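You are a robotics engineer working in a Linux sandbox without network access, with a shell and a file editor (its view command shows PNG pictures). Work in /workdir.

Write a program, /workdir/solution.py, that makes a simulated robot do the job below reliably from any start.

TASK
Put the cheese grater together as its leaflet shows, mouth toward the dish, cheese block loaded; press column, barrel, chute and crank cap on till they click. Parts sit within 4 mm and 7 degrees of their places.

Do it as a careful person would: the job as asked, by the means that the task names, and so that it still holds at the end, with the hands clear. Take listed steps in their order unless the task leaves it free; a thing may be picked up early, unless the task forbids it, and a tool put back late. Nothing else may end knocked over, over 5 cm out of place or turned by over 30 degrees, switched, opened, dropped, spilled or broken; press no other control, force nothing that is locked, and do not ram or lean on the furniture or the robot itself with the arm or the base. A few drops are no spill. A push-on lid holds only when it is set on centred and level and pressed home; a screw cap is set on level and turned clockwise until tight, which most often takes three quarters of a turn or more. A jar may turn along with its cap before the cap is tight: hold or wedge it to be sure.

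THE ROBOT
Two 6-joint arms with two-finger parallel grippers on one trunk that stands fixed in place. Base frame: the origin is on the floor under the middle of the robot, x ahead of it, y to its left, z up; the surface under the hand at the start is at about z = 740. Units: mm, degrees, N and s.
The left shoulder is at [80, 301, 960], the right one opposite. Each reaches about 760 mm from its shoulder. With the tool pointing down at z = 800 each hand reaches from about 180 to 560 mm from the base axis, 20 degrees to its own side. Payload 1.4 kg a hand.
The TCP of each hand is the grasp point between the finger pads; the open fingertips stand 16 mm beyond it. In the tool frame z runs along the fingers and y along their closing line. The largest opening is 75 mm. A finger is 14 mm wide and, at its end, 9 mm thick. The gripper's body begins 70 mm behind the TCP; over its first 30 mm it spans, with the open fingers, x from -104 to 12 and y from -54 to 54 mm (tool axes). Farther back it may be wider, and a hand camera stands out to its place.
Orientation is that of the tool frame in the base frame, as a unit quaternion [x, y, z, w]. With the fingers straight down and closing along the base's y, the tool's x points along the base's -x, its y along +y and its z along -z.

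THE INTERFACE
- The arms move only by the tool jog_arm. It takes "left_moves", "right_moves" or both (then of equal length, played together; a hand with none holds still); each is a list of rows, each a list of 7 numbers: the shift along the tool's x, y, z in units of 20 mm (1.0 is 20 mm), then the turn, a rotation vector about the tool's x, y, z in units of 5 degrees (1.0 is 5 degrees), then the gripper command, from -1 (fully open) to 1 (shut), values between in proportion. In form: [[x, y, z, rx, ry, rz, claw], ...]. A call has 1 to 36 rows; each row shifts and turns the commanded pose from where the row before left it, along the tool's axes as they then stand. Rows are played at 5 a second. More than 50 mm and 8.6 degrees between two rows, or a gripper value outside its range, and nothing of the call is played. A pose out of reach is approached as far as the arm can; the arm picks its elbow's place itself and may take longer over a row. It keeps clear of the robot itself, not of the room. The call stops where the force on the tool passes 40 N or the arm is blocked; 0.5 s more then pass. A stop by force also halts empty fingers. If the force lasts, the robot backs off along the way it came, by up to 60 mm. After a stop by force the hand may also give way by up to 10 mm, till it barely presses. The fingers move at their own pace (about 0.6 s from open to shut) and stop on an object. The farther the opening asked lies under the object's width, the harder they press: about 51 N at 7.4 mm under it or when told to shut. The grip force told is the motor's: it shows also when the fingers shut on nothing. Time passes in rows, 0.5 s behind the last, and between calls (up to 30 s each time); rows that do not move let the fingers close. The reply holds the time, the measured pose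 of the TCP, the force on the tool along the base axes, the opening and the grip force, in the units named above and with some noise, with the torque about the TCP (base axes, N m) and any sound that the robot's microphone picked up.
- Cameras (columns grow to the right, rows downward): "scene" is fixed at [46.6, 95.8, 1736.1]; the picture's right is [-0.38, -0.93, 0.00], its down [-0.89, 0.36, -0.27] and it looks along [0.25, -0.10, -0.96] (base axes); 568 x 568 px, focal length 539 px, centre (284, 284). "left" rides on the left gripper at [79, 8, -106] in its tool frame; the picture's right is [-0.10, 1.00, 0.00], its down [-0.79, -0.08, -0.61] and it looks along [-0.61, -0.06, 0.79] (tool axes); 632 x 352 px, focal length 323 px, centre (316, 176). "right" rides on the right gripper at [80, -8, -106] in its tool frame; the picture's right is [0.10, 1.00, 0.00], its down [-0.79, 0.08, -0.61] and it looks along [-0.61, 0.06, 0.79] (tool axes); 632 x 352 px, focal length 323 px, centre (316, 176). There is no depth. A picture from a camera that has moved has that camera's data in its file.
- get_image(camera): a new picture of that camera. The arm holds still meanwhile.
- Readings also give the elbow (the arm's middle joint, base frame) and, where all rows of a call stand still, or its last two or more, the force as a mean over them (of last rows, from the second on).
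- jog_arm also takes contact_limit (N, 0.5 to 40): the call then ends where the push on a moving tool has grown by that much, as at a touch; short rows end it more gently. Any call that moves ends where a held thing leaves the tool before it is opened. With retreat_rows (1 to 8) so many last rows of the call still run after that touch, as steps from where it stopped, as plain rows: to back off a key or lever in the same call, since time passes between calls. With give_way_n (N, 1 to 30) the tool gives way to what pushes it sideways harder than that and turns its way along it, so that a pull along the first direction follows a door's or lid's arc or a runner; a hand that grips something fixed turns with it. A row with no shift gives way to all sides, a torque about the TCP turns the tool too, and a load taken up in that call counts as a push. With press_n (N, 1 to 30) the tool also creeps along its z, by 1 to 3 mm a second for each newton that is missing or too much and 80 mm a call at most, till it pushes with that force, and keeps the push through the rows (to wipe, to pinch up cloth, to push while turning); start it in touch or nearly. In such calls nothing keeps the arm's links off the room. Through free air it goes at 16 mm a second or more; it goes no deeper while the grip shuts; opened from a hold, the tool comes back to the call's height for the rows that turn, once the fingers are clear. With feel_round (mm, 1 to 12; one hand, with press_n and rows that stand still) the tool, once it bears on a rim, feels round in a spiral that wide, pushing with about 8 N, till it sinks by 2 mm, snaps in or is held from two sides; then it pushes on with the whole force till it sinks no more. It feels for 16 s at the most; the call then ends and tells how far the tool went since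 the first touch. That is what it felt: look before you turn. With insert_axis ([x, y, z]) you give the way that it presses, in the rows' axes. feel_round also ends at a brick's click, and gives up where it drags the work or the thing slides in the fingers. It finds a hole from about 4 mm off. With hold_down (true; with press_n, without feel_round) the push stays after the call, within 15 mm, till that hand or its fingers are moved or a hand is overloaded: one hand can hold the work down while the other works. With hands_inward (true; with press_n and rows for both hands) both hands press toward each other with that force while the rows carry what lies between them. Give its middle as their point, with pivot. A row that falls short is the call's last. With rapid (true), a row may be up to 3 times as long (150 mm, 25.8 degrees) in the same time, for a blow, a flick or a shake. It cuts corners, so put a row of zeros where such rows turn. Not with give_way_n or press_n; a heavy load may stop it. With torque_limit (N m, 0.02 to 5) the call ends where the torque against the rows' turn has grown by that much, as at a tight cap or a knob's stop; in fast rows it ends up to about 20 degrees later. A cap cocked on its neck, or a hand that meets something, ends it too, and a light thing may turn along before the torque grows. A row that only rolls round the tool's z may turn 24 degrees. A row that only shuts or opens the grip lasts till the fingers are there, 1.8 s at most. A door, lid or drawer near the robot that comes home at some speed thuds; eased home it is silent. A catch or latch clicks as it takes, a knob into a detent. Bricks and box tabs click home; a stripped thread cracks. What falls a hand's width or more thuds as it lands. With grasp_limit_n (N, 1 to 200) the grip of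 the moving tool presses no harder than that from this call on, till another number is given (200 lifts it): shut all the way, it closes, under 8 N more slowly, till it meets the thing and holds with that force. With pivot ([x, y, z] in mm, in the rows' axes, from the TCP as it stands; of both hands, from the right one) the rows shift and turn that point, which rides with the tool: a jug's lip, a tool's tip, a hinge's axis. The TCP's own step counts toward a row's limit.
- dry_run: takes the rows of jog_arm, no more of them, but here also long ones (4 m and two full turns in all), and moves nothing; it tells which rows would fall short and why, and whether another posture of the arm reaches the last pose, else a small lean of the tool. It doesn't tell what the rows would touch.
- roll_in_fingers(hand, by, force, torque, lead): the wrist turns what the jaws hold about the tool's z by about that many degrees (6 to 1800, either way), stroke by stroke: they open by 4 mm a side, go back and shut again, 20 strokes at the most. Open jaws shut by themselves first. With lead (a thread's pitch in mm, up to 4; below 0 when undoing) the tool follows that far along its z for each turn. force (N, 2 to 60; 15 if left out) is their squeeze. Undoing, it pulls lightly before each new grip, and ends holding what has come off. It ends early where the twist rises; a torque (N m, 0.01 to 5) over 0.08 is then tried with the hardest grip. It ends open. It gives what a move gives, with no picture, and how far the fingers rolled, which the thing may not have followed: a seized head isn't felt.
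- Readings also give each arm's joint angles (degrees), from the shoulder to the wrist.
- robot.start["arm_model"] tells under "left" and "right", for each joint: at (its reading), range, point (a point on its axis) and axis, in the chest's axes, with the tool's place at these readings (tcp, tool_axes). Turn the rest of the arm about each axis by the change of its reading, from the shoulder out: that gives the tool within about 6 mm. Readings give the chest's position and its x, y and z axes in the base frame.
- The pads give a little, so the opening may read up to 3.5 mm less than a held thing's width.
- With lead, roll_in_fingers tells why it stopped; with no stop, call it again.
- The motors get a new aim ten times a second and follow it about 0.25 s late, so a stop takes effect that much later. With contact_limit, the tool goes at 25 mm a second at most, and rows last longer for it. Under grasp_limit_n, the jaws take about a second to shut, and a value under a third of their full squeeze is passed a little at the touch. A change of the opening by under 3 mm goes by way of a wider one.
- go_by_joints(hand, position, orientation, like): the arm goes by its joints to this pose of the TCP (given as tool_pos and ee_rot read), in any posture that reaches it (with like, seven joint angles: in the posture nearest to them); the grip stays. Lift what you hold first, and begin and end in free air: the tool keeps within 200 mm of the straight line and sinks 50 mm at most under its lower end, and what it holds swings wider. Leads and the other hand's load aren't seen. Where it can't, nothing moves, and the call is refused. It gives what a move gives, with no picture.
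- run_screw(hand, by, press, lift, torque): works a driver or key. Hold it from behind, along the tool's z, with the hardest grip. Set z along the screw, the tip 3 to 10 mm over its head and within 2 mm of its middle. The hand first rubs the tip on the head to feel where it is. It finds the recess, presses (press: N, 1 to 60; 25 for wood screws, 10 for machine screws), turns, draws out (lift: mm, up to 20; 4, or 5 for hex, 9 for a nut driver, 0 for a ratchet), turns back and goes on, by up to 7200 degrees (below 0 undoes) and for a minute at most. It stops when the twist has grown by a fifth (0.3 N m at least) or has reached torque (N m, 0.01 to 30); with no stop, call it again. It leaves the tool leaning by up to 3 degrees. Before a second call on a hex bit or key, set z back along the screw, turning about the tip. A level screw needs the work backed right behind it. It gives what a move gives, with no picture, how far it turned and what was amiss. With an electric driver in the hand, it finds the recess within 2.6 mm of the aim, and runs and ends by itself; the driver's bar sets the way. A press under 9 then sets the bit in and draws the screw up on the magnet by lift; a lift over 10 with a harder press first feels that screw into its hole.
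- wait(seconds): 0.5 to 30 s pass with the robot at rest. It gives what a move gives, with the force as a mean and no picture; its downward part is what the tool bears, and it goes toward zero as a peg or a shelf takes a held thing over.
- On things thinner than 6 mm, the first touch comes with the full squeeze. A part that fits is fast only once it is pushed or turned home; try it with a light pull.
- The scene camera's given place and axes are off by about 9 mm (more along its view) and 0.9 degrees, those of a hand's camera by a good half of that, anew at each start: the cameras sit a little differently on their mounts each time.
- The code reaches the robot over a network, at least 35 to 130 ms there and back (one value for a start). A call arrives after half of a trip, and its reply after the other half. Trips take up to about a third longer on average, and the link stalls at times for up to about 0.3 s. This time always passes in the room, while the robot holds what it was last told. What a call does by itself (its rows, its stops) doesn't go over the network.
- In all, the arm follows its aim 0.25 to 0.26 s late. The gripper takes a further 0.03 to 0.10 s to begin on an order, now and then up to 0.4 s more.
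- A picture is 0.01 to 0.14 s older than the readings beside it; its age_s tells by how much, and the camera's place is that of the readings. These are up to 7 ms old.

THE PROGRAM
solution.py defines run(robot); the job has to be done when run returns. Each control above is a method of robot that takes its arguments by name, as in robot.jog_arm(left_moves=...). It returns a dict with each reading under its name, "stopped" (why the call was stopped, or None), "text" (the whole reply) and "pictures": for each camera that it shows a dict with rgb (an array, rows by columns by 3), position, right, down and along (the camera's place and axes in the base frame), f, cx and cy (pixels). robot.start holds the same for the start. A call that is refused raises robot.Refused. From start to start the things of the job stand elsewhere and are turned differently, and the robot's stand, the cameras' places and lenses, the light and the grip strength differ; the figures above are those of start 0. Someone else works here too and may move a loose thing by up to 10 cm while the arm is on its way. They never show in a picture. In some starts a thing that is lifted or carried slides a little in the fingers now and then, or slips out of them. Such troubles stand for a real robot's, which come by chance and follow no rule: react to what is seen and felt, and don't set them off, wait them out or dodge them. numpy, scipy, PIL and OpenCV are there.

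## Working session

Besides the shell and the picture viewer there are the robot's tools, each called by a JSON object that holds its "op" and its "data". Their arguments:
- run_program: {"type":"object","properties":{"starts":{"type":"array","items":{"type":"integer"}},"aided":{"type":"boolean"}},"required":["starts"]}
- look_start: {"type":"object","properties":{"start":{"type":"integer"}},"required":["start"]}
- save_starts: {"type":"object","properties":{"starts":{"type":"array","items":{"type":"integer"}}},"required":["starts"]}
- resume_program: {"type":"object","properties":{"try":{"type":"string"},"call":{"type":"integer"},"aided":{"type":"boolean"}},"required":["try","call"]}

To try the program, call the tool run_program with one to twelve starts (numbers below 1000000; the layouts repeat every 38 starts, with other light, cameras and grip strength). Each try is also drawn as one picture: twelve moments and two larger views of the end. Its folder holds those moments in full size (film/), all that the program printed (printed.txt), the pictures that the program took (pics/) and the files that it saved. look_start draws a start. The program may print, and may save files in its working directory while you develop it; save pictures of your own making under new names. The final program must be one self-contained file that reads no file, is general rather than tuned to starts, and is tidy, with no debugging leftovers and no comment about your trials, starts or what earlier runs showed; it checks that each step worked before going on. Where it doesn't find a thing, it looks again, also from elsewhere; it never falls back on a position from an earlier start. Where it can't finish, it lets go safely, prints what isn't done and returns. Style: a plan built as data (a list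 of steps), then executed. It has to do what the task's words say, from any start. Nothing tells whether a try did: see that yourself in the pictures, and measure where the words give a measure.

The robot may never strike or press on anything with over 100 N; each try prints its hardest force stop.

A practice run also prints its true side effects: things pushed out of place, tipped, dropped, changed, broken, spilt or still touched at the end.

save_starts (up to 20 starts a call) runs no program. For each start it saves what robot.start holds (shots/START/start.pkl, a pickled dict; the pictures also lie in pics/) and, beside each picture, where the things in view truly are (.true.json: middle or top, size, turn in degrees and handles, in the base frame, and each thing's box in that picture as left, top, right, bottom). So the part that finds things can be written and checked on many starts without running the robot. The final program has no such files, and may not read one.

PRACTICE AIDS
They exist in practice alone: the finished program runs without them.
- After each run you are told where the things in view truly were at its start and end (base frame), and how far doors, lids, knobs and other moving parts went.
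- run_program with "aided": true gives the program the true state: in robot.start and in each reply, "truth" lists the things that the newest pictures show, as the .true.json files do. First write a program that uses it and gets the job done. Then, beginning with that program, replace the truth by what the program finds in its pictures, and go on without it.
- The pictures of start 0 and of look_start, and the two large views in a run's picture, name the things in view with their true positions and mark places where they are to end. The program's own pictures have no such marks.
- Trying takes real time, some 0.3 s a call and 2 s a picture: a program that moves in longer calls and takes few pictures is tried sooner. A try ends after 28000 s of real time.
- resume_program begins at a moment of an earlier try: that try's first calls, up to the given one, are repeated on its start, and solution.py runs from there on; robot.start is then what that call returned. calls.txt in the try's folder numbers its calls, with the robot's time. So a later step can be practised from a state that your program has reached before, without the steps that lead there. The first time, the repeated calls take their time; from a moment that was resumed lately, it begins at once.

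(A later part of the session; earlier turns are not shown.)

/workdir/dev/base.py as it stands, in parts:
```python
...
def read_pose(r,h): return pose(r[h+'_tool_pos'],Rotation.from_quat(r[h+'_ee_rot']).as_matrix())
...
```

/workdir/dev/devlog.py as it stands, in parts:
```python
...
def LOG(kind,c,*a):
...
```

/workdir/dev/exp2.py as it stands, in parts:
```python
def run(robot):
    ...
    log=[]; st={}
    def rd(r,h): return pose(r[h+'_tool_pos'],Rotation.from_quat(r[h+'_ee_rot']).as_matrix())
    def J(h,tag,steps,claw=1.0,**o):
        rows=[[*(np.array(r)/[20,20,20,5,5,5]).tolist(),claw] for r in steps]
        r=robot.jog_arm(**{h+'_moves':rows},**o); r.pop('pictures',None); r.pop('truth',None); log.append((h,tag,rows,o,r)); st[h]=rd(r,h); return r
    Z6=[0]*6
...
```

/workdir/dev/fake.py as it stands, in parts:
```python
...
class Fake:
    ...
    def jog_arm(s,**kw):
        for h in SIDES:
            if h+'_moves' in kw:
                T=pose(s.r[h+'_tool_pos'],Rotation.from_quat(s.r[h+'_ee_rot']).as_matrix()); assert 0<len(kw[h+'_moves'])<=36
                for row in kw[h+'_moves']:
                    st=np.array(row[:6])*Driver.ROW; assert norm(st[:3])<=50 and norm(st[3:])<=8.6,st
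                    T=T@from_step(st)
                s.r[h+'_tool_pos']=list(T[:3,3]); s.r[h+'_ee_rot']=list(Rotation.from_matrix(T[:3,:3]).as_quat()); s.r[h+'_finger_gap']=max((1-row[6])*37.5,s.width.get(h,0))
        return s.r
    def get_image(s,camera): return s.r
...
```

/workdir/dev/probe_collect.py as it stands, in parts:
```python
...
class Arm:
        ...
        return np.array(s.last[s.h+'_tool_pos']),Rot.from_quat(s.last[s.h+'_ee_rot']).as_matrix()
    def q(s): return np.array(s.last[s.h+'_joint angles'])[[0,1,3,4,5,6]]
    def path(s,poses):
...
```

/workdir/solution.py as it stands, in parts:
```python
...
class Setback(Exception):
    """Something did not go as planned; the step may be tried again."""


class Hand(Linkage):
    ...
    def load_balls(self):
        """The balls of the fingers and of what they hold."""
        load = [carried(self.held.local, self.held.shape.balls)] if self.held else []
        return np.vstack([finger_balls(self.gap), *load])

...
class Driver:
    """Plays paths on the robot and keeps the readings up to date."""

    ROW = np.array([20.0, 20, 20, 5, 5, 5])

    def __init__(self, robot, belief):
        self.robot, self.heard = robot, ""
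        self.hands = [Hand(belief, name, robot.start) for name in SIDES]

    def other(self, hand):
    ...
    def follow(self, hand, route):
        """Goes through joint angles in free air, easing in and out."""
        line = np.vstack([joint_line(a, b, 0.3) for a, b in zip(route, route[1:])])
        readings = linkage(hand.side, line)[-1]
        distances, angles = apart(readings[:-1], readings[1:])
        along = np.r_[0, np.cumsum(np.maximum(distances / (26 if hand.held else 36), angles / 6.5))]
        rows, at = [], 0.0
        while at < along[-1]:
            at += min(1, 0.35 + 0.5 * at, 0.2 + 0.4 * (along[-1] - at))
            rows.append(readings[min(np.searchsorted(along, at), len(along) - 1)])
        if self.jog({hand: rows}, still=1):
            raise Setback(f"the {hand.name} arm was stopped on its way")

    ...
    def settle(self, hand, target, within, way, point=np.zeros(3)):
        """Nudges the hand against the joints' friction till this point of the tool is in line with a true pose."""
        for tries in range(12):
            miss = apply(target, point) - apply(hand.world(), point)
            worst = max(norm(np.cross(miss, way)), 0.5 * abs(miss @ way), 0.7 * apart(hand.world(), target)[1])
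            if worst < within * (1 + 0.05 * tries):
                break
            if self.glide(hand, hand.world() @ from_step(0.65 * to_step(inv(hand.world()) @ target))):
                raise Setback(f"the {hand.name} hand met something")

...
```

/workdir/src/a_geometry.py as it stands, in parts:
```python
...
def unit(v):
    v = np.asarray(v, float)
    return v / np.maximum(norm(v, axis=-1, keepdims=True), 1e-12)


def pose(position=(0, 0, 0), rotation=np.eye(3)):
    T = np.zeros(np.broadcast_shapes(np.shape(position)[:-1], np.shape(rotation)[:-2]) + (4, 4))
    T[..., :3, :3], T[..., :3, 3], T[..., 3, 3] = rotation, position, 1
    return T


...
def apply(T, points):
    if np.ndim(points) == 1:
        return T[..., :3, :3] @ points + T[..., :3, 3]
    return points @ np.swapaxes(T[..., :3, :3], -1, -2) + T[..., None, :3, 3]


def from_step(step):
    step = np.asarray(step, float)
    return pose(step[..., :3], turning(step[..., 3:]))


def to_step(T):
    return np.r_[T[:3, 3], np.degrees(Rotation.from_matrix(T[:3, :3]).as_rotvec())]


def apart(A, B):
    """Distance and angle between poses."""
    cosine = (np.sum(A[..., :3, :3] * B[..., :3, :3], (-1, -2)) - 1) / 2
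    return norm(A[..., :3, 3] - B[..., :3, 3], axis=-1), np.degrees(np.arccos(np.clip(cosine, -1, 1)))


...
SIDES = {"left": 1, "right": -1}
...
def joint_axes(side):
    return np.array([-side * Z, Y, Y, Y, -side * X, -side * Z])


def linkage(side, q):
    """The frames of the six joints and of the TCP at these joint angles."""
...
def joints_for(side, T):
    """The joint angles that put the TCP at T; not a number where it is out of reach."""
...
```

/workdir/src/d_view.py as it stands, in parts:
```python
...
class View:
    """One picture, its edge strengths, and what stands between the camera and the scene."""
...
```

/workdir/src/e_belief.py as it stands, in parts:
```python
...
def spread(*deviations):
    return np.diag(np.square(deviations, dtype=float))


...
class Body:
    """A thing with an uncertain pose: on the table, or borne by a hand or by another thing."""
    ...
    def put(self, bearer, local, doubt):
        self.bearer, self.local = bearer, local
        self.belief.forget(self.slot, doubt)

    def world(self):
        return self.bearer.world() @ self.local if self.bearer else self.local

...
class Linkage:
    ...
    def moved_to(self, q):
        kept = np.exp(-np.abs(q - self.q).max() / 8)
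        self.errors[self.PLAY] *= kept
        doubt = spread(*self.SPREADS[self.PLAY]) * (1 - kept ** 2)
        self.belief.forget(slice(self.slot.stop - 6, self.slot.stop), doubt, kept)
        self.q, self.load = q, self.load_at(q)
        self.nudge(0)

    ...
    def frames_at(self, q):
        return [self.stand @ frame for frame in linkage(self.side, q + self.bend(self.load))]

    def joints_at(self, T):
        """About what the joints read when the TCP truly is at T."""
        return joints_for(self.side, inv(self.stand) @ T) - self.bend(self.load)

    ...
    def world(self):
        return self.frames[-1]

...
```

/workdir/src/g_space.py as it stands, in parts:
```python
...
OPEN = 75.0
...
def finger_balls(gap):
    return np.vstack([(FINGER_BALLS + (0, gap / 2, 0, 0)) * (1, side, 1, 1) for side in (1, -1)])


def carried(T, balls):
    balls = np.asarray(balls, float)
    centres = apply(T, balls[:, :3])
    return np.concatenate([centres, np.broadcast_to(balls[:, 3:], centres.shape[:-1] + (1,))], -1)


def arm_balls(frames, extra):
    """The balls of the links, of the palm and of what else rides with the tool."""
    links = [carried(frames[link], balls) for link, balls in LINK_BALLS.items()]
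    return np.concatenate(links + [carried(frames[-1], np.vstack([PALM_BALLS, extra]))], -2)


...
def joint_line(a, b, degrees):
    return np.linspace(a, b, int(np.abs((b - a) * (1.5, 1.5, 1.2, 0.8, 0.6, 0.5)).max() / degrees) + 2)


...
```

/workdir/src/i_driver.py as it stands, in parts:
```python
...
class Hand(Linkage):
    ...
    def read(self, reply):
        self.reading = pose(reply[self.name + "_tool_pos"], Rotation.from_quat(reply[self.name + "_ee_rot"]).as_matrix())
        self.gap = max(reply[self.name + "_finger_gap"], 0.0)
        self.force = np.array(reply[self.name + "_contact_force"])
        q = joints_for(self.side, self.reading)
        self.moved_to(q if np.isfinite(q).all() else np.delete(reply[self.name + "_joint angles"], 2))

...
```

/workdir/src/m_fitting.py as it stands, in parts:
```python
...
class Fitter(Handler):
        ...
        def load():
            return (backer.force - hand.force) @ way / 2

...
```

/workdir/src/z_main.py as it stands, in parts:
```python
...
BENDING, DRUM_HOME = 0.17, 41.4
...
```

```bash
cd /workdir; cat > dev/an4.py <<'EOF'
import pickle,sys
exec(open('dev/base.py').read())
np.set_printoptions(precision=2,suppress=True,linewidth=220)
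log=pickle.load(open('runs/018_start0/log.pkl','rb'))
cmd={}
for h,tag,rows,o,r in log:
    T=read_pose(r,h); sd=SIDES[h]
    if h not in cmd: cmd[h]=T.copy()
    else:
        for row in rows: cmd[h]=cmd[h]@from_step(np.array(row[:6])*[20,20,20,5,5,5])
    q=joints_for(sd,T); qc=joints_for(sd,cmd[h]); fr=linkage(sd,q)
    ax=np.array([f[:3,:3]@a for f,a in zip(fr,joint_axes(sd))]); lev=np.array([apply(T,16*Z)-f[:3,3] for f in fr[:6]])/1000
    F=np.array(r[h+'_contact_force']); tau=np.cross(ax,lev)@F
    f=lambda v,p=1:' '.join(f'{x:5.{p}f}' for x in v)
    if tag!='side' or h=='left': print(h[0],f'{tag:5s}',f(T[:3,3]),'|',f(T[:3,3]-cmd[h][:3,3]),'| F',f(F),'| dq',f(qc-q,2),'| tau',f(tau[:5]),r['stopped'] or '')
EOF
python dev/an4.py | cut -c1-170
```

```text
l still 352.6 323.5 960.4 |   0.0   0.0   0.0 | F   0.0  -0.8  -0.6 | dq  0.00  0.00  0.00  0.00  0.00  0.00 | tau   0.2   0.2   0.1  -0.0  -0.1 
l go    328.4 329.2 774.7 |  -1.6  -0.8  -0.3 | F  -0.4   1.2   1.5 | dq  0.14 -0.02  0.38 -1.11  0.61  0.54 | tau  -0.3  -0.3  -0.2  -0.0   0.2 
l down  329.0 328.6 772.8 |  -1.0  -1.4  -0.2 | F  -0.4   0.4   1.2 | dq -0.11 -0.05  0.42 -1.05  0.34  0.24 | tau  -0.1  -0.2  -0.1  -0.0   0.1 
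l down  328.9 329.1 770.7 |  -1.2  -0.9  -0.3 | F   1.1   0.0   1.1 | dq  0.01 -0.06  0.39 -1.00  0.40  0.35 | tau   0.0  -0.5  -0.7  -0.4  -0.0 
l down  328.7 329.3 769.1 |  -1.4  -0.7   0.1 | F  -0.3  -0.5   2.6 | dq  0.14  0.15  0.21 -0.86  0.55  0.43 | tau   0.1  -0.6  -0.4  -0.1  -0.1 
l down  328.7 329.0 766.9 |  -1.4  -1.0  -0.1 | F  -0.2  -0.3   2.8 | dq -0.01  0.05  0.34 -1.06  0.39  0.33 | tau   0.1  -0.7  -0.5  -0.2  -0.0 
l down  328.4 328.9 764.6 |  -1.7  -1.1  -0.4 | F   0.7   1.1   0.8 | dq -0.04  0.02  0.25 -0.95  0.38  0.31 | tau  -0.3  -0.4  -0.5  -0.3   0.2 
l down  328.6 329.3 762.8 |  -1.5  -0.8  -0.2 | F   0.0   0.8   2.0 | dq  0.06  0.06  0.28 -0.99  0.38  0.26 | tau  -0.2  -0.5  -0.4  -0.2   0.2 
l down  328.6 328.9 760.8 |  -1.6  -1.2  -0.2 | F  -1.2  -0.5   2.2 | dq -0.05  0.07  0.26 -0.99  0.36  0.28 | tau   0.1  -0.3   0.1   0.1  -0.0 
l down  328.9 329.6 759.6 |  -1.3  -0.5   0.6 | F   0.4  -0.3   2.0 | dq  0.21  0.28  0.36 -1.26  0.57  0.37 | tau   0.1  -0.6  -0.6  -0.3  -0.0 
l down  328.4 329.0 756.8 |  -1.8  -1.1  -0.2 | F   0.5  -0.3   2.1 | dq -0.02  0.12  0.23 -1.02  0.39  0.32 | tau   0.1  -0.6  -0.6  -0.3  -0.0 
l down  328.6 329.4 755.8 |  -1.6  -0.7   0.8 | F   0.3   0.4   2.8 | dq  0.07  0.40  0.29 -1.34  0.39  0.28 | tau  -0.1  -0.8  -0.7  -0.3   0.1 
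l down  328.9 329.8 753.7 |  -1.4  -0.3   0.7 | F   0.2  -0.4   2.5 | dq  0.17  0.34  0.35 -1.32  0.44  0.36 | tau   0.1  -0.7  -0.6  -0.3  -0.0 
l down  328.7 330.1 752.2 |  -1.6  -0.0   1.2 | F  -5.5  -1.3  16.0 | dq  0.24  0.53  0.31 -1.46  0.47  0.43 | tau   0.2  -2.9  -0.3   0.0   0.1 
l down  328.4 329.9 751.3 |  -1.9  -0.2   2.3 | F -11.5  -1.6  31.8 | dq  0.02  0.91  0.29 -1.86  0.15  0.29 | tau   0.1  -5.6  -0.4   0.2   0.3 
l side  327.4 330.0 749.9 |  -5.9  -0.1   0.9 | F -13.9  -2.7  32.6 | dq  0.16  0.90 -0.09 -2.07  0.27  0.39 | tau   0.3  -5.2   0.8   0.8   0.2 
l side  327.2 330.0 749.2 |  -9.1  -0.2   0.1 | F -16.9  -3.3  35.0 | dq  0.08  0.98 -0.27 -2.57  0.09  0.45 | tau   0.4  -5.1   1.8   1.5   0.2 
l side  327.7 330.3 750.5 |  -5.6   0.2   1.5 | F -11.1  -2.2  33.8 | dq  0.05  1.04  0.00 -2.31 -0.01  0.34 | tau   0.2  -6.2  -0.8   0.0   0.3 
l side  328.3 330.1 751.4 |  -2.0  -0.0   2.5 | F -10.8  -3.3  31.1 | dq -0.02  0.97  0.18 -1.72  0.01  0.29 | tau   0.6  -5.6  -0.5   0.1   0.0 
l side  328.2 330.0 751.7 |   0.9  -0.1   2.8 | F  -7.6  -1.2  25.7 | dq -0.07  0.80  0.03 -0.55  0.04  0.37 | tau   0.1  -4.9  -1.1  -0.4   0.3 
l side  328.1 330.0 751.8 |   3.8  -0.1   2.9 | F  -4.9  -2.5  18.6 | dq -0.15  0.49  0.25 -0.01 -0.07  0.22 | tau   0.5  -3.7  -1.1  -0.4  -0.1 
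l side  328.3 330.3 751.7 |   1.0   0.2   2.8 | F -11.1  -4.7  24.8 | dq  0.01  0.79  0.06 -0.58  0.05  0.33 | tau   0.9  -3.9   0.8   0.6  -0.3 
l side  328.1 330.1 751.0 |  -2.2  -0.0   2.1 | F -14.2  -3.6  29.7 | dq -0.03  0.93 -0.13 -1.12 -0.03  0.28 | tau   0.5  -4.4   1.4   1.0   0.0 
l side  327.7 330.8 750.7 |  -2.6  -2.3   1.8 | F -13.6  -4.7  33.1 | dq -0.07  0.95 -0.19 -1.20  0.51 -0.37 | tau   0.8  -5.4   0.5   0.6  -0.2 
l side  327.4 331.1 750.5 |  -2.9  -5.0   1.6 | F -13.0  -6.1  32.8 | dq -0.30  0.97 -0.22 -1.34  0.95 -0.81 | tau   1.2  -5.4   0.4   0.5  -0.6 
l side  327.3 330.7 750.2 |  -3.0  -2.4   1.4 | F -13.5  -3.0  31.0 | dq  0.10  0.85 -0.09 -1.40  0.87 -0.16 | tau   0.4  -4.9   0.8   0.7   0.0 
l side  328.2 330.0 751.2 |  -2.1  -0.1   2.4 | F -14.2  -2.2  29.9 | dq  0.12  1.02 -0.10 -1.24  0.28  0.38 | tau   0.1  -4.5   1.3   1.0   0.2 
l side  328.4 329.3 751.5 |  -1.9   2.2   2.7 | F -13.0  -1.9  29.6 | dq  0.34  1.03  0.00 -1.31  0.03  1.02 | tau   0.1  -4.7   0.7   0.7   0.3 
l side  328.9 328.3 751.8 |  -1.5   4.2   3.0 | F -12.4  -1.1  27.3 | dq  0.40  1.00  0.07 -1.23 -0.42  1.55 | tau  -0.1  -4.3   0.9   0.7   0.5 
l side  328.3 329.6 750.9 |  -2.0   2.5   2.2 | F -12.7  -5.0  31.4 | dq  0.09  0.81  0.14 -1.42 -0.55  0.78 | tau   1.0  -5.2   0.4   0.5  -0.2 
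l side  328.4 330.1 751.1 |  -1.9  -0.0   2.4 | F -12.2  -4.6  31.7 | dq -0.20  0.93  0.13 -1.57 -0.33  0.09 | tau   0.9  -5.4   0.1   0.4  -0.2 
l up    328.9 330.3 752.3 |  -1.4   0.2   1.6 | F  -9.4  -4.5  20.4 | dq  0.00  0.64  0.06 -1.03 -0.04  0.20 | tau   0.9  -3.1   0.8   0.6  -0.4 
l up    329.0 330.0 752.8 |  -1.3  -0.1   0.1 | F  -3.6  -1.4   3.6 | dq  0.01  0.17  0.03 -0.52  0.08  0.18 | tau   0.3  -0.1   1.1   0.6  -0.1 
l up    330.1 330.2 754.4 |  -0.2   0.1  -0.3 | F  -0.2  -0.5  -3.5 | dq  0.11 -0.08  0.05 -0.04  0.22  0.27 | tau   0.1   1.0   0.8   0.4  -0.1 
l up    330.1 329.4 756.6 |  -0.2  -0.7  -0.1 | F  -0.7   1.3  -2.2 | dq -0.10  0.01 -0.07  0.08  0.14  0.20 | tau  -0.4   0.7   0.7   0.3   0.2 
l up    329.8 329.7 758.1 |  -0.5  -0.4  -0.6 | F  -0.2   0.2  -3.4 | dq -0.01 -0.12 -0.05  0.09  0.19  0.27 | tau  -0.1   0.9   0.8   0.3  -0.0 
l up    330.9 330.3 760.1 |   0.7   0.2  -0.6 | F   0.0  -0.6  -3.4 | dq  0.12 -0.29  0.22 -0.00  0.23  0.28 | tau   0.2   0.9   0.7   0.3  -0.2 
l up    330.8 330.4 762.4 |   0.6   0.3  -0.3 | F   0.6  -0.3  -2.4 | dq  0.07 -0.20  0.23 -0.13  0.06  0.14 | tau   0.1   0.5   0.2   0.1  -0.1 
l up    331.6 330.3 763.9 |   1.4   0.2  -0.8 | F   0.4  -1.6  -2.5 | dq  0.11 -0.47  0.37  0.02  0.22  0.27 | tau   0.5   0.6   0.4   0.1  -0.3 
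l up    331.4 330.4 766.6 |   1.2   0.3  -0.1 | F  -1.0  -0.3  -3.4 | dq  0.04 -0.22  0.24  0.01  0.03  0.12 | tau   0.1   1.1   1.2   0.5  -0.1 
l up    331.4 330.6 768.6 |   1.2   0.5  -0.1 | F  -0.2   0.6  -2.9 | dq  0.11 -0.26  0.38 -0.22  0.08  0.18 | tau  -0.2   0.8   0.7   0.3   0.1 
l up    331.3 330.6 770.9 |   1.1   0.5   0.2 | F   0.9   0.7  -2.4 | dq  0.09 -0.12  0.24 -0.07  0.06  0.16 | tau  -0.2   0.4   0.1  -0.0   0.1 
l up    331.2 330.6 772.6 |   1.0   0.5  -0.1 | F   0.4  -0.8  -2.5 | dq  0.10 -0.19  0.20  0.04  0.06  0.16 | tau   0.2   0.6   0.4   0.1  -0.2 
l out   336.2 331.1 933.5 |   5.9   0.9   0.8 | F   1.8  -1.2  -2.1 | dq  0.12 -0.42  0.12  1.40  0.06  0.11 | tau   0.4   0.5   0.2  -0.2  -0.3 
r still 301.3 -388.4 960.4 |   0.0   0.0   0.0 | F   0.1   0.3   0.6 | dq  0.00  0.00  0.00  0.00  0.00  0.00 | tau   0.1  -0.1  -0.1   0.0  -0.0 
r go    402.4 -91.1 774.0 |   2.4  -1.1  -1.0 | F  -6.0  -1.8   1.0 | dq -0.05  0.06  0.14  0.42 -0.77  0.35 | tau   0.7   0.9   1.9   1.5   0.0 
r down  402.4 -91.8 772.9 |   2.4  -1.8  -0.1 | F  -1.8  -0.4   1.3 | dq  0.05  0.11  0.22  0.15 -0.81  0.24 | tau   0.2  -0.1   0.4   0.5  -0.1 
r down  401.3 -91.6 772.4 |   1.4  -1.6   1.4 | F  -0.4  -0.4   0.2 | dq -0.02  0.19  0.31 -0.30 -0.76  0.31 | tau  -0.0   0.0   0.1   0.1   0.0 
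r down  400.2 -91.4 770.6 |   0.3  -1.4   1.6 | F  -2.1  -0.8   1.5 | dq -0.09  0.33  0.04 -0.28 -0.77  0.15 | tau   0.2  -0.1   0.5   0.6  -0.1 
r down  400.6 -91.4 769.0 |   0.7  -1.5   2.0 | F   0.1  -1.0   1.0 | dq -0.02  0.22  0.29 -0.48 -0.63  0.24 | tau  -0.4  -0.3  -0.1   0.2   0.1 
r down  399.7 -91.9 766.0 |  -0.2  -2.0   1.0 | F   0.4   0.4   1.7 | dq -0.01  0.18  0.06 -0.38 -0.67  0.28 | tau   0.0  -0.7  -0.4   0.1  -0.2 
r down  399.5 -92.1 764.5 |  -0.4  -2.2   1.5 | F  -2.6  -0.2   2.6 | dq  0.02  0.29 -0.05 -0.40 -0.66  0.28 | tau   0.5  -0.4   0.5   0.8  -0.3 
r down  399.5 -91.8 763.1 |  -0.4  -1.9   2.1 | F  -1.5   0.0   1.1 | dq -0.02  0.35 -0.01 -0.48 -0.65  0.24 | tau   0.3  -0.1   0.3   0.4  -0.1 
r down  399.4 -91.9 760.3 |  -0.5  -2.0   1.3 | F  -2.7  -1.3   2.1 | dq -0.01  0.28 -0.08 -0.35 -0.65  0.25 | tau   0.1  -0.1   0.7   0.9  -0.0 
r down  399.5 -91.6 759.7 |  -0.4  -1.8   2.7 | F  -0.7  -0.6   2.7 | dq -0.03  0.41  0.01 -0.56 -0.64  0.22 | tau  -0.1  -0.8  -0.1   0.5  -0.1 
r down  399.2 -91.1 759.5 |  -0.7  -1.3   4.5 | F  -2.3  -2.1   4.5 | dq  0.02  0.76 -0.34 -0.48 -0.30  0.20 | tau  -0.2  -1.0   0.4   1.1  -0.1 
r down  399.0 -90.8 759.2 |  -0.9  -1.0   6.2 | F  -3.0  -3.6   8.2 | dq  0.07  0.73 -0.05 -0.98 -0.01  0.20 | tau  -0.6  -2.1   0.3   1.7  -0.2 
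r down  399.1 -90.7 758.8 |  -0.8  -0.9   7.8 | F   0.1  -1.9   9.9 | dq  0.16  0.93 -0.14 -1.08  0.24  0.18 | tau  -0.7  -3.5  -1.1   1.1  -0.5 
r down  399.6 -90.6 758.4 |  -0.3  -0.8   9.4 | F  -0.6  -4.2  11.9 | dq  0.28  0.92  0.14 -1.46  0.55  0.23 | tau  -1.3  -3.9  -0.9   1.6  -0.4 
r down  399.6 -90.5 758.2 |  -0.3  -0.7  11.2 | F   0.4  -5.1  14.0 | dq  0.29  1.03  0.31 -1.84  0.61  0.26 | tau  -1.8  -4.8  -1.3   1.7  -0.4 
r down  399.2 -90.6 757.8 |  -0.7  -0.8  12.8 | F   2.3  -6.5  15.9 | dq  0.33  1.13  0.36 -2.20  0.75  0.22 | tau  -2.7  -5.8  -2.0   1.6  -0.3 
r down  399.1 -90.5 757.5 |  -0.9  -0.6  14.5 | F   3.1  -6.5  18.1 | dq  0.41  1.45  0.06 -2.18  0.99  0.10 | tau  -2.8  -6.8  -2.5   1.6  -0.5 
r down  399.2 -90.5 757.3 |  -0.8  -0.6  16.3 | F   4.0  -5.7  18.8 | dq  0.47  1.31  0.61 -2.92  1.17  0.22 | tau  -2.8  -7.3  -3.0   1.5  -0.6 
r down  398.9 -90.8 757.2 |  -1.1  -0.9  18.2 | F   5.7  -5.9  21.3 | dq  0.55  1.62  0.36 -3.04  1.34  0.19 | tau  -3.2  -8.5  -3.8   1.4  -0.8 
r down  397.9 -90.9 756.6 |  -2.2  -0.9  19.6 | F   4.9  -6.6  23.6 | dq  0.53  1.63  0.51 -3.61  1.36  0.10 | tau  -3.2  -9.1  -3.7   1.9  -0.9 
r down  397.4 -91.2 756.2 |  -2.8  -1.2  21.2 | F   4.0  -6.2  25.4 | dq  0.59  1.65  0.69 -4.13  1.52  0.24 | tau  -2.9  -9.6  -3.7   2.3  -1.1 
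r down  397.3 -91.2 755.8 |  -2.9  -1.2  22.8 | F   5.8  -7.1  27.7 | dq  0.60  1.77  0.76 -4.44  1.59  0.26 | tau  -3.6 -10.7  -4.4   2.2  -1.2 
r up    397.1 -90.4 755.9 |  -3.0  -0.4  21.1 | F   8.6  -7.1  25.5 | dq  0.61  1.61  0.61 -4.09  1.82 -0.19 | tau  -4.2 -10.5  -5.0   1.4  -0.9 
r up    398.0 -90.4 756.5 |  -2.0  -0.4  19.7 | F   6.0  -6.6  23.6 | dq  0.63  1.45  0.72 -3.79  1.76 -0.08 | tau  -3.5  -9.3  -4.0   1.7  -0.9 
r up    397.6 -90.6 756.5 |  -2.3  -0.7  17.8 | F   6.7  -6.3  22.1 | dq  0.64  1.27  0.57 -3.47  1.75 -0.06 | tau  -3.5  -8.9  -4.1   1.4  -0.8 
r up    399.0 -90.1 757.2 |  -0.9  -0.2  16.5 | F   7.6  -5.8  19.5 | dq  0.61  1.10  0.80 -3.16  1.65 -0.04 | tau  -3.6  -8.3  -4.1   0.8  -0.6 
r up    399.5 -90.0 757.7 |  -0.3  -0.2  15.0 | F   6.7  -5.4  16.3 | dq  0.62  1.05  0.63 -2.68  1.63 -0.08 | tau  -3.2  -6.9  -3.5   0.7  -0.4 
r up    399.6 -90.0 758.2 |  -0.2  -0.2  13.5 | F   6.5  -4.3  14.5 | dq  0.61  0.94  0.55 -2.38  1.57 -0.11 | tau  -2.8  -6.3  -3.4   0.4  -0.4 
r up    399.6 -90.0 758.4 |  -0.1  -0.2  11.7 | F   7.2  -4.8  13.4 | dq  0.55  0.73  0.60 -2.18  1.40 -0.06 | tau  -3.1  -6.0  -3.4   0.2  -0.2 
r up    399.5 -90.1 758.5 |  -0.2  -0.4   9.8 | F   7.2  -4.2   9.7 | dq  0.56  0.67  0.32 -1.71  1.35 -0.20 | tau  -2.9  -4.7  -3.0  -0.2  -0.0 
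r up    399.2 -90.1 758.7 |  -0.4  -0.4   8.0 | F   7.5  -3.2   9.6 | dq  0.46  0.61  0.12 -1.31  1.12 -0.10 | tau  -2.7  -4.8  -3.2  -0.3  -0.1 
r up    399.2 -90.0 759.2 |  -0.4  -0.3   6.5 | F   4.3  -3.7   8.4 | dq  0.36  0.39  0.29 -1.26  0.87 -0.10 | tau  -2.2  -3.7  -2.0   0.2  -0.0 
r up    399.4 -90.2 759.6 |  -0.2  -0.5   4.9 | F   1.0  -3.2   4.9 | dq  0.29  0.23  0.35 -1.09  0.57 -0.12 | tau  -1.3  -1.8  -0.6   0.5   0.1 
r up    398.9 -90.1 759.9 |  -0.6  -0.4   3.2 | F   7.1  -0.8   3.8 | dq  0.24  0.09  0.20 -0.80  0.55 -0.03 | tau  -1.8  -2.8  -2.6  -1.0   0.0 
r out   398.4 -88.2 893.3 |   0.7   0.6 -23.4 | F   0.9   0.0  -2.6 | dq  0.06 -0.55 -4.40  5.00  0.31  0.18 | tau  -0.2   0.9   0.2  -0.4   0.3 
```

```bash
cd /workdir
python - <<'EOF'
import pickle,numpy as np
log=pickle.load(open('runs/017_start0/log.pkl','rb'))
print(np.array([r['right_joint angles'] for t,_,_,r in log[2:14]]))
EOF
cat > src/i_driver.py <<'EOF'
# ---------------------------------------------------------------- moving the arms

class Setback(Exception):
    """Something did not go as planned; the step may be tried again."""


class Hand(Linkage):
    """One arm. Each joint trails its aim by `lag` degrees: by its friction, and by what it pushes."""

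    FRICTION = np.array([0.08, 0.16, 0.15, 0.6, 0.55, 0.5])
    STIFFNESS = np.array([6, 6, 6, 0.45, 0.45, 0.45])

    def __init__(self, belief, name, start):
        super().__init__(belief, SIDES[name])
        self.name, self.claw, self.lag = name, -1.0, np.zeros(6)
        self.held, self.grip = None, 0.0
        self.read(start)
        picture = start["pictures"][name]
        given = pose(picture["position"], Rotation.from_matrix(np.c_[picture["right"], picture["down"], picture["along"]]).as_matrix())
        self.camera = Body(belief)
        self.camera.put(self, inv(self.reading) @ given, spread(3, 3, 7, 0.3, 0.3, 0.3))

    def read(self, reply):
        self.reading = pose(reply[self.name + "_tool_pos"], Rotation.from_quat(reply[self.name + "_ee_rot"]).as_matrix())
        self.angles = np.delete(reply[self.name + "_joint angles"], 2)
        self.gap = max(reply[self.name + "_finger_gap"], 0.0)
        self.force = np.array(reply[self.name + "_contact_force"])
        q = joints_for(self.side, self.reading)
        self.moved_to(q if np.isfinite(q).all() else self.angles)

    def load_balls(self):
        """The balls of the fingers and of what they hold."""
        load = [carried(self.held.local, self.held.shape.balls)] if self.held else []
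        return np.vstack([finger_balls(self.gap), *load])

    def balls(self):
        return arm_balls(self.frames, self.load_balls())

    def idle_lag(self, turns=0.0):
        return np.clip(self.lag + turns, -self.FRICTION, self.FRICTION)

    def turns_for(self, target, point, force=np.zeros(3)):
        """How the aims must change for a point of the tool to reach its place in a true pose, and to push there.

        A wrist joint is not turned back for a trifle: the big joints make up for it."""
        here = apply(self.world(), point)
        levers = np.array([np.cross(T[:3, :3] @ axis, here - T[:3, 3]) for T, axis in zip(self.frames, joint_axes(self.side))]).T
        turns = self.joints_at(target) - self.joints_at(self.world())
        if not np.isfinite(turns).all():
            raise Setback(f"the {self.name} hand does not reach there")
        turns[3:] *= ((turns * self.lag > 0) | (np.abs(turns) > 0.5))[3:]
        miss = apply(target, point) - apply(self.frames_at(self.q + turns)[-1], point)
        turns[:3] += np.linalg.lstsq(np.radians(levers[:, :3]), miss, rcond=0.06)[0]
        turns += force @ levers / 1000 / self.STIFFNESS
        return np.where(np.abs(turns) > 0.02, turns + self.FRICTION * np.sign(turns), self.idle_lag()) - self.lag


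@dataclass
class Track:
    """A hand's straight way to a true pose of its TCP. `point` of the tool is kept on it, and pushes with `push`."""
    hand: Hand
    end: np.ndarray
    way: np.ndarray
    point: np.ndarray
    push: float = 0.0

    def at(self, short):
        return pose(-short * self.way) @ self.end

    def miss(self):
        return apply(self.end, self.point) - apply(self.hand.world(), self.point)

    def short(self):
        return self.miss() @ self.way

    def resistance(self):
        return max(-self.hand.force @ self.way - 2.5, 0)

    def left(self):
        """How far there truly is to go, allowing for the arm's bending."""
        return self.short() + BENDING * self.resistance()

    def turns(self, short):
        return self.hand.turns_for(self.at(short), self.point, self.push * self.way)


class Driver:
    """Plays paths on the robot and keeps the readings up to date."""

    ROW = np.array([20.0, 20, 20, 5, 5, 5])

    def __init__(self, robot, belief):
        self.robot, self.clicks, self.pops = robot, 0, 0
        self.hands = [Hand(belief, name, robot.start) for name in SIDES]

    def other(self, hand):
        return self.hands[hand is self.hands[0]]

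    def jog(self, paths, still=1, **options):
        """Takes the aims of each hand's joints through a list of changes, and then stands still for some rows."""
        rows, angles = {}, {hand: hand.angles for hand in paths}
        for hand, path in paths.items():
            poses = linkage(hand.side, hand.q + hand.lag + np.vstack([np.zeros(6), *path]))[-1]
            steps = [to_step(step) for step in inv(poses[:-1]) @ poses[1:]] + [np.zeros(6)] * still
            rows[hand.name + "_moves"] = [[*map(float, step / self.ROW), hand.claw] for step in steps]
        for first in range(0, len(steps), 36):
            try:
                reply = self.robot.jog_arm(**{name: moves[first:first + 36] for name, moves in rows.items()}, **options)
            except self.robot.Refused as refusal:
                raise Setback(f"a move was refused: {refusal}") from refusal
            for hand in self.hands:
                hand.read(reply)
            heard = " ".join(line for line in reply["text"].splitlines() if line.startswith("heard"))
            self.clicks, self.pops = self.clicks + heard.count("snap"), self.pops + heard.count("pop")
            LOG("jog", self, rows, options, reply)  # dev
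            if reply["stopped"]:
                for hand in paths:
                    hand.lag = np.zeros(6)
                raise Setback(f"a move was stopped: {reply['stopped']}")
        for hand, path in paths.items():
            hand.lag = hand.lag + (path[-1] if len(path) else 0) - (hand.angles - angles[hand])

    def nudge(self, turns):
        """Changes the aims of each hand's joints in a straight line."""
        count = max(int(np.abs(turn * (1.5, 1.5, 1.3, 0.8, 0.7, 0.5)).max() / 2.5) for turn in turns.values()) + 1
        self.jog({hand: np.outer(np.arange(1, count + 1) / count, turn) for hand, turn in turns.items()})

    def set_gap(self, hand, gap, **options):
        claw = float(np.clip(1 - 2 * gap / OPEN, -1, 1))
        if claw != hand.claw:
            hand.claw = claw
            self.jog({hand: []}, still=3, **options)

    def follow(self, hand, route):
        """Goes through joint angles in free air, easing in and out."""
        line = np.vstack([joint_line(a, b, 0.3) for a, b in zip(route, route[1:])])
        readings = linkage(hand.side, line)[-1]
        distances, angles = apart(readings[:-1], readings[1:])
        along = np.r_[0, np.cumsum(np.maximum(distances / (26 if hand.held else 36), angles / 6.5))]
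        rows, at = [line[0]], 0.0
        while at < along[-1]:
            at += min(1, 0.35 + 0.5 * at, 0.2 + 0.4 * (along[-1] - at))
            rows.append(line[min(np.searchsorted(along, at), len(along) - 1)])
        hand.lag = hand.idle_lag()
        self.jog({hand: np.array(rows[1:] or rows) - line[0]})
        for turns in np.diff(rows, axis=0):
            hand.lag = hand.idle_lag(turns)

    def step_to(self, hand, target, point=np.zeros(3)):
        """One short move through free air to a true pose of the TCP."""
        way = unit(target[:3, 3] - hand.world()[:3, 3])
        hand.lag = hand.idle_lag()
        self.nudge({hand: hand.turns_for(target, point)})
        LOG("step", self, hand, target, point)  # dev
        if hand.force @ way < -15 and (target - hand.world())[:3, 3] @ way > 2.5:
            self.relax(hand)
            raise Setback(f"the {hand.name} hand met something")

    def creep(self, hand, target, pace, point=np.zeros(3)):
        """Goes straight to a true pose in short moves, each of which makes up for the last one's error."""
        start = hand.world()
        step = to_step(inv(start) @ target)
        count = int(max(norm(step[:3]) / pace, norm(step[3:]) / 6)) + 1
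        for k in range(1, count + 1):
            self.step_to(hand, start @ from_step(step * k / count), point)

    def line_up(self, track, short, within, pace):
        """Comes to a place on a track, with the track's point this near to the line."""
        self.creep(track.hand, track.at(short), pace, track.point)
        for tries in range(8):
            misses = norm(np.cross(track.miss(), track.way)), 0.5 * abs(track.short() - short), 0.5 * apart(track.hand.world(), track.end)[1]
            if max(misses) < within * (1 + 0.1 * tries):
                break
            self.step_to(track.hand, track.at(short), track.point)
        track.hand.lag = track.hand.idle_lag()

    def slide(self, track, short, newtons, pace):
        """Goes on along a track till it is this short of the end, something clicks, or this force gets it no farther."""
        clicks, stalls = self.clicks, 0
        for _ in range(80):
            before = track.short()
            if track.left() < short + 0.3 or self.clicks > clicks or stalls > 1 or track.resistance() > newtons + 2:
                break
            step = np.clip(track.left() - short, 0.8, pace)
            self.nudge({track.hand: track.turns(before - step)})
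            LOG("slide", self, track)  # dev
            if before - track.short() > 0.45 * step:
                track.push, stalls = max(track.push - 1, 0), 0
            else:
                stalls += track.push >= newtons - 2
                track.push = min(1.15 * track.push + 1.5, newtons - 2)

    def relax(self, *hands):
        """Takes the push off."""
        for _ in range(4):
            if all(np.all(np.abs(hand.lag) < hand.FRICTION + 0.05) for hand in hands):
                break
            self.nudge({hand: -hand.lag for hand in hands})

    def picture(self, hand):
        self.jog({hand: []})
        picture = self.robot.get_image(camera=hand.name)["pictures"][hand.name]
        return View(picture["rgb"], picture["f"], (picture["cx"] - 0.5, picture["cy"] - 0.5))
EOF
```

```text
[[ 29.   -2.2   0.  154.5 -16.4  46.9 -47.3]
 [ 29.   -2.2   0.  154.5 -16.4  46.9 -47.3]
 [ 29.   -2.2   0.  154.5 -16.4  46.9 -47.3]
 [ 29.   -2.2   0.  154.5 -16.4  46.9 -47.3]
 [ 29.   -2.2   0.  154.5 -16.4  46.9 -47.3]
 [ 29.   -2.2   0.  154.5 -16.4  46.9 -47.3]
 [ 29.   -2.2   0.  154.5 -16.4  46.9 -47.3]
 [ 29.   -2.2   0.  154.5 -16.4  46.9 -47.3]
 [ 29.   -2.2   0.  154.5 -16.4  46.9 -47.3]
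 [ 29.   -2.2   0.  154.5 -16.4  46.9 -47.3]
 [ 29.   -2.2   0.  154.5 -16.4  46.9 -47.3]
 [ 29.   -2.2   0.  154.5 -16.4  46.9 -47.3]]
```

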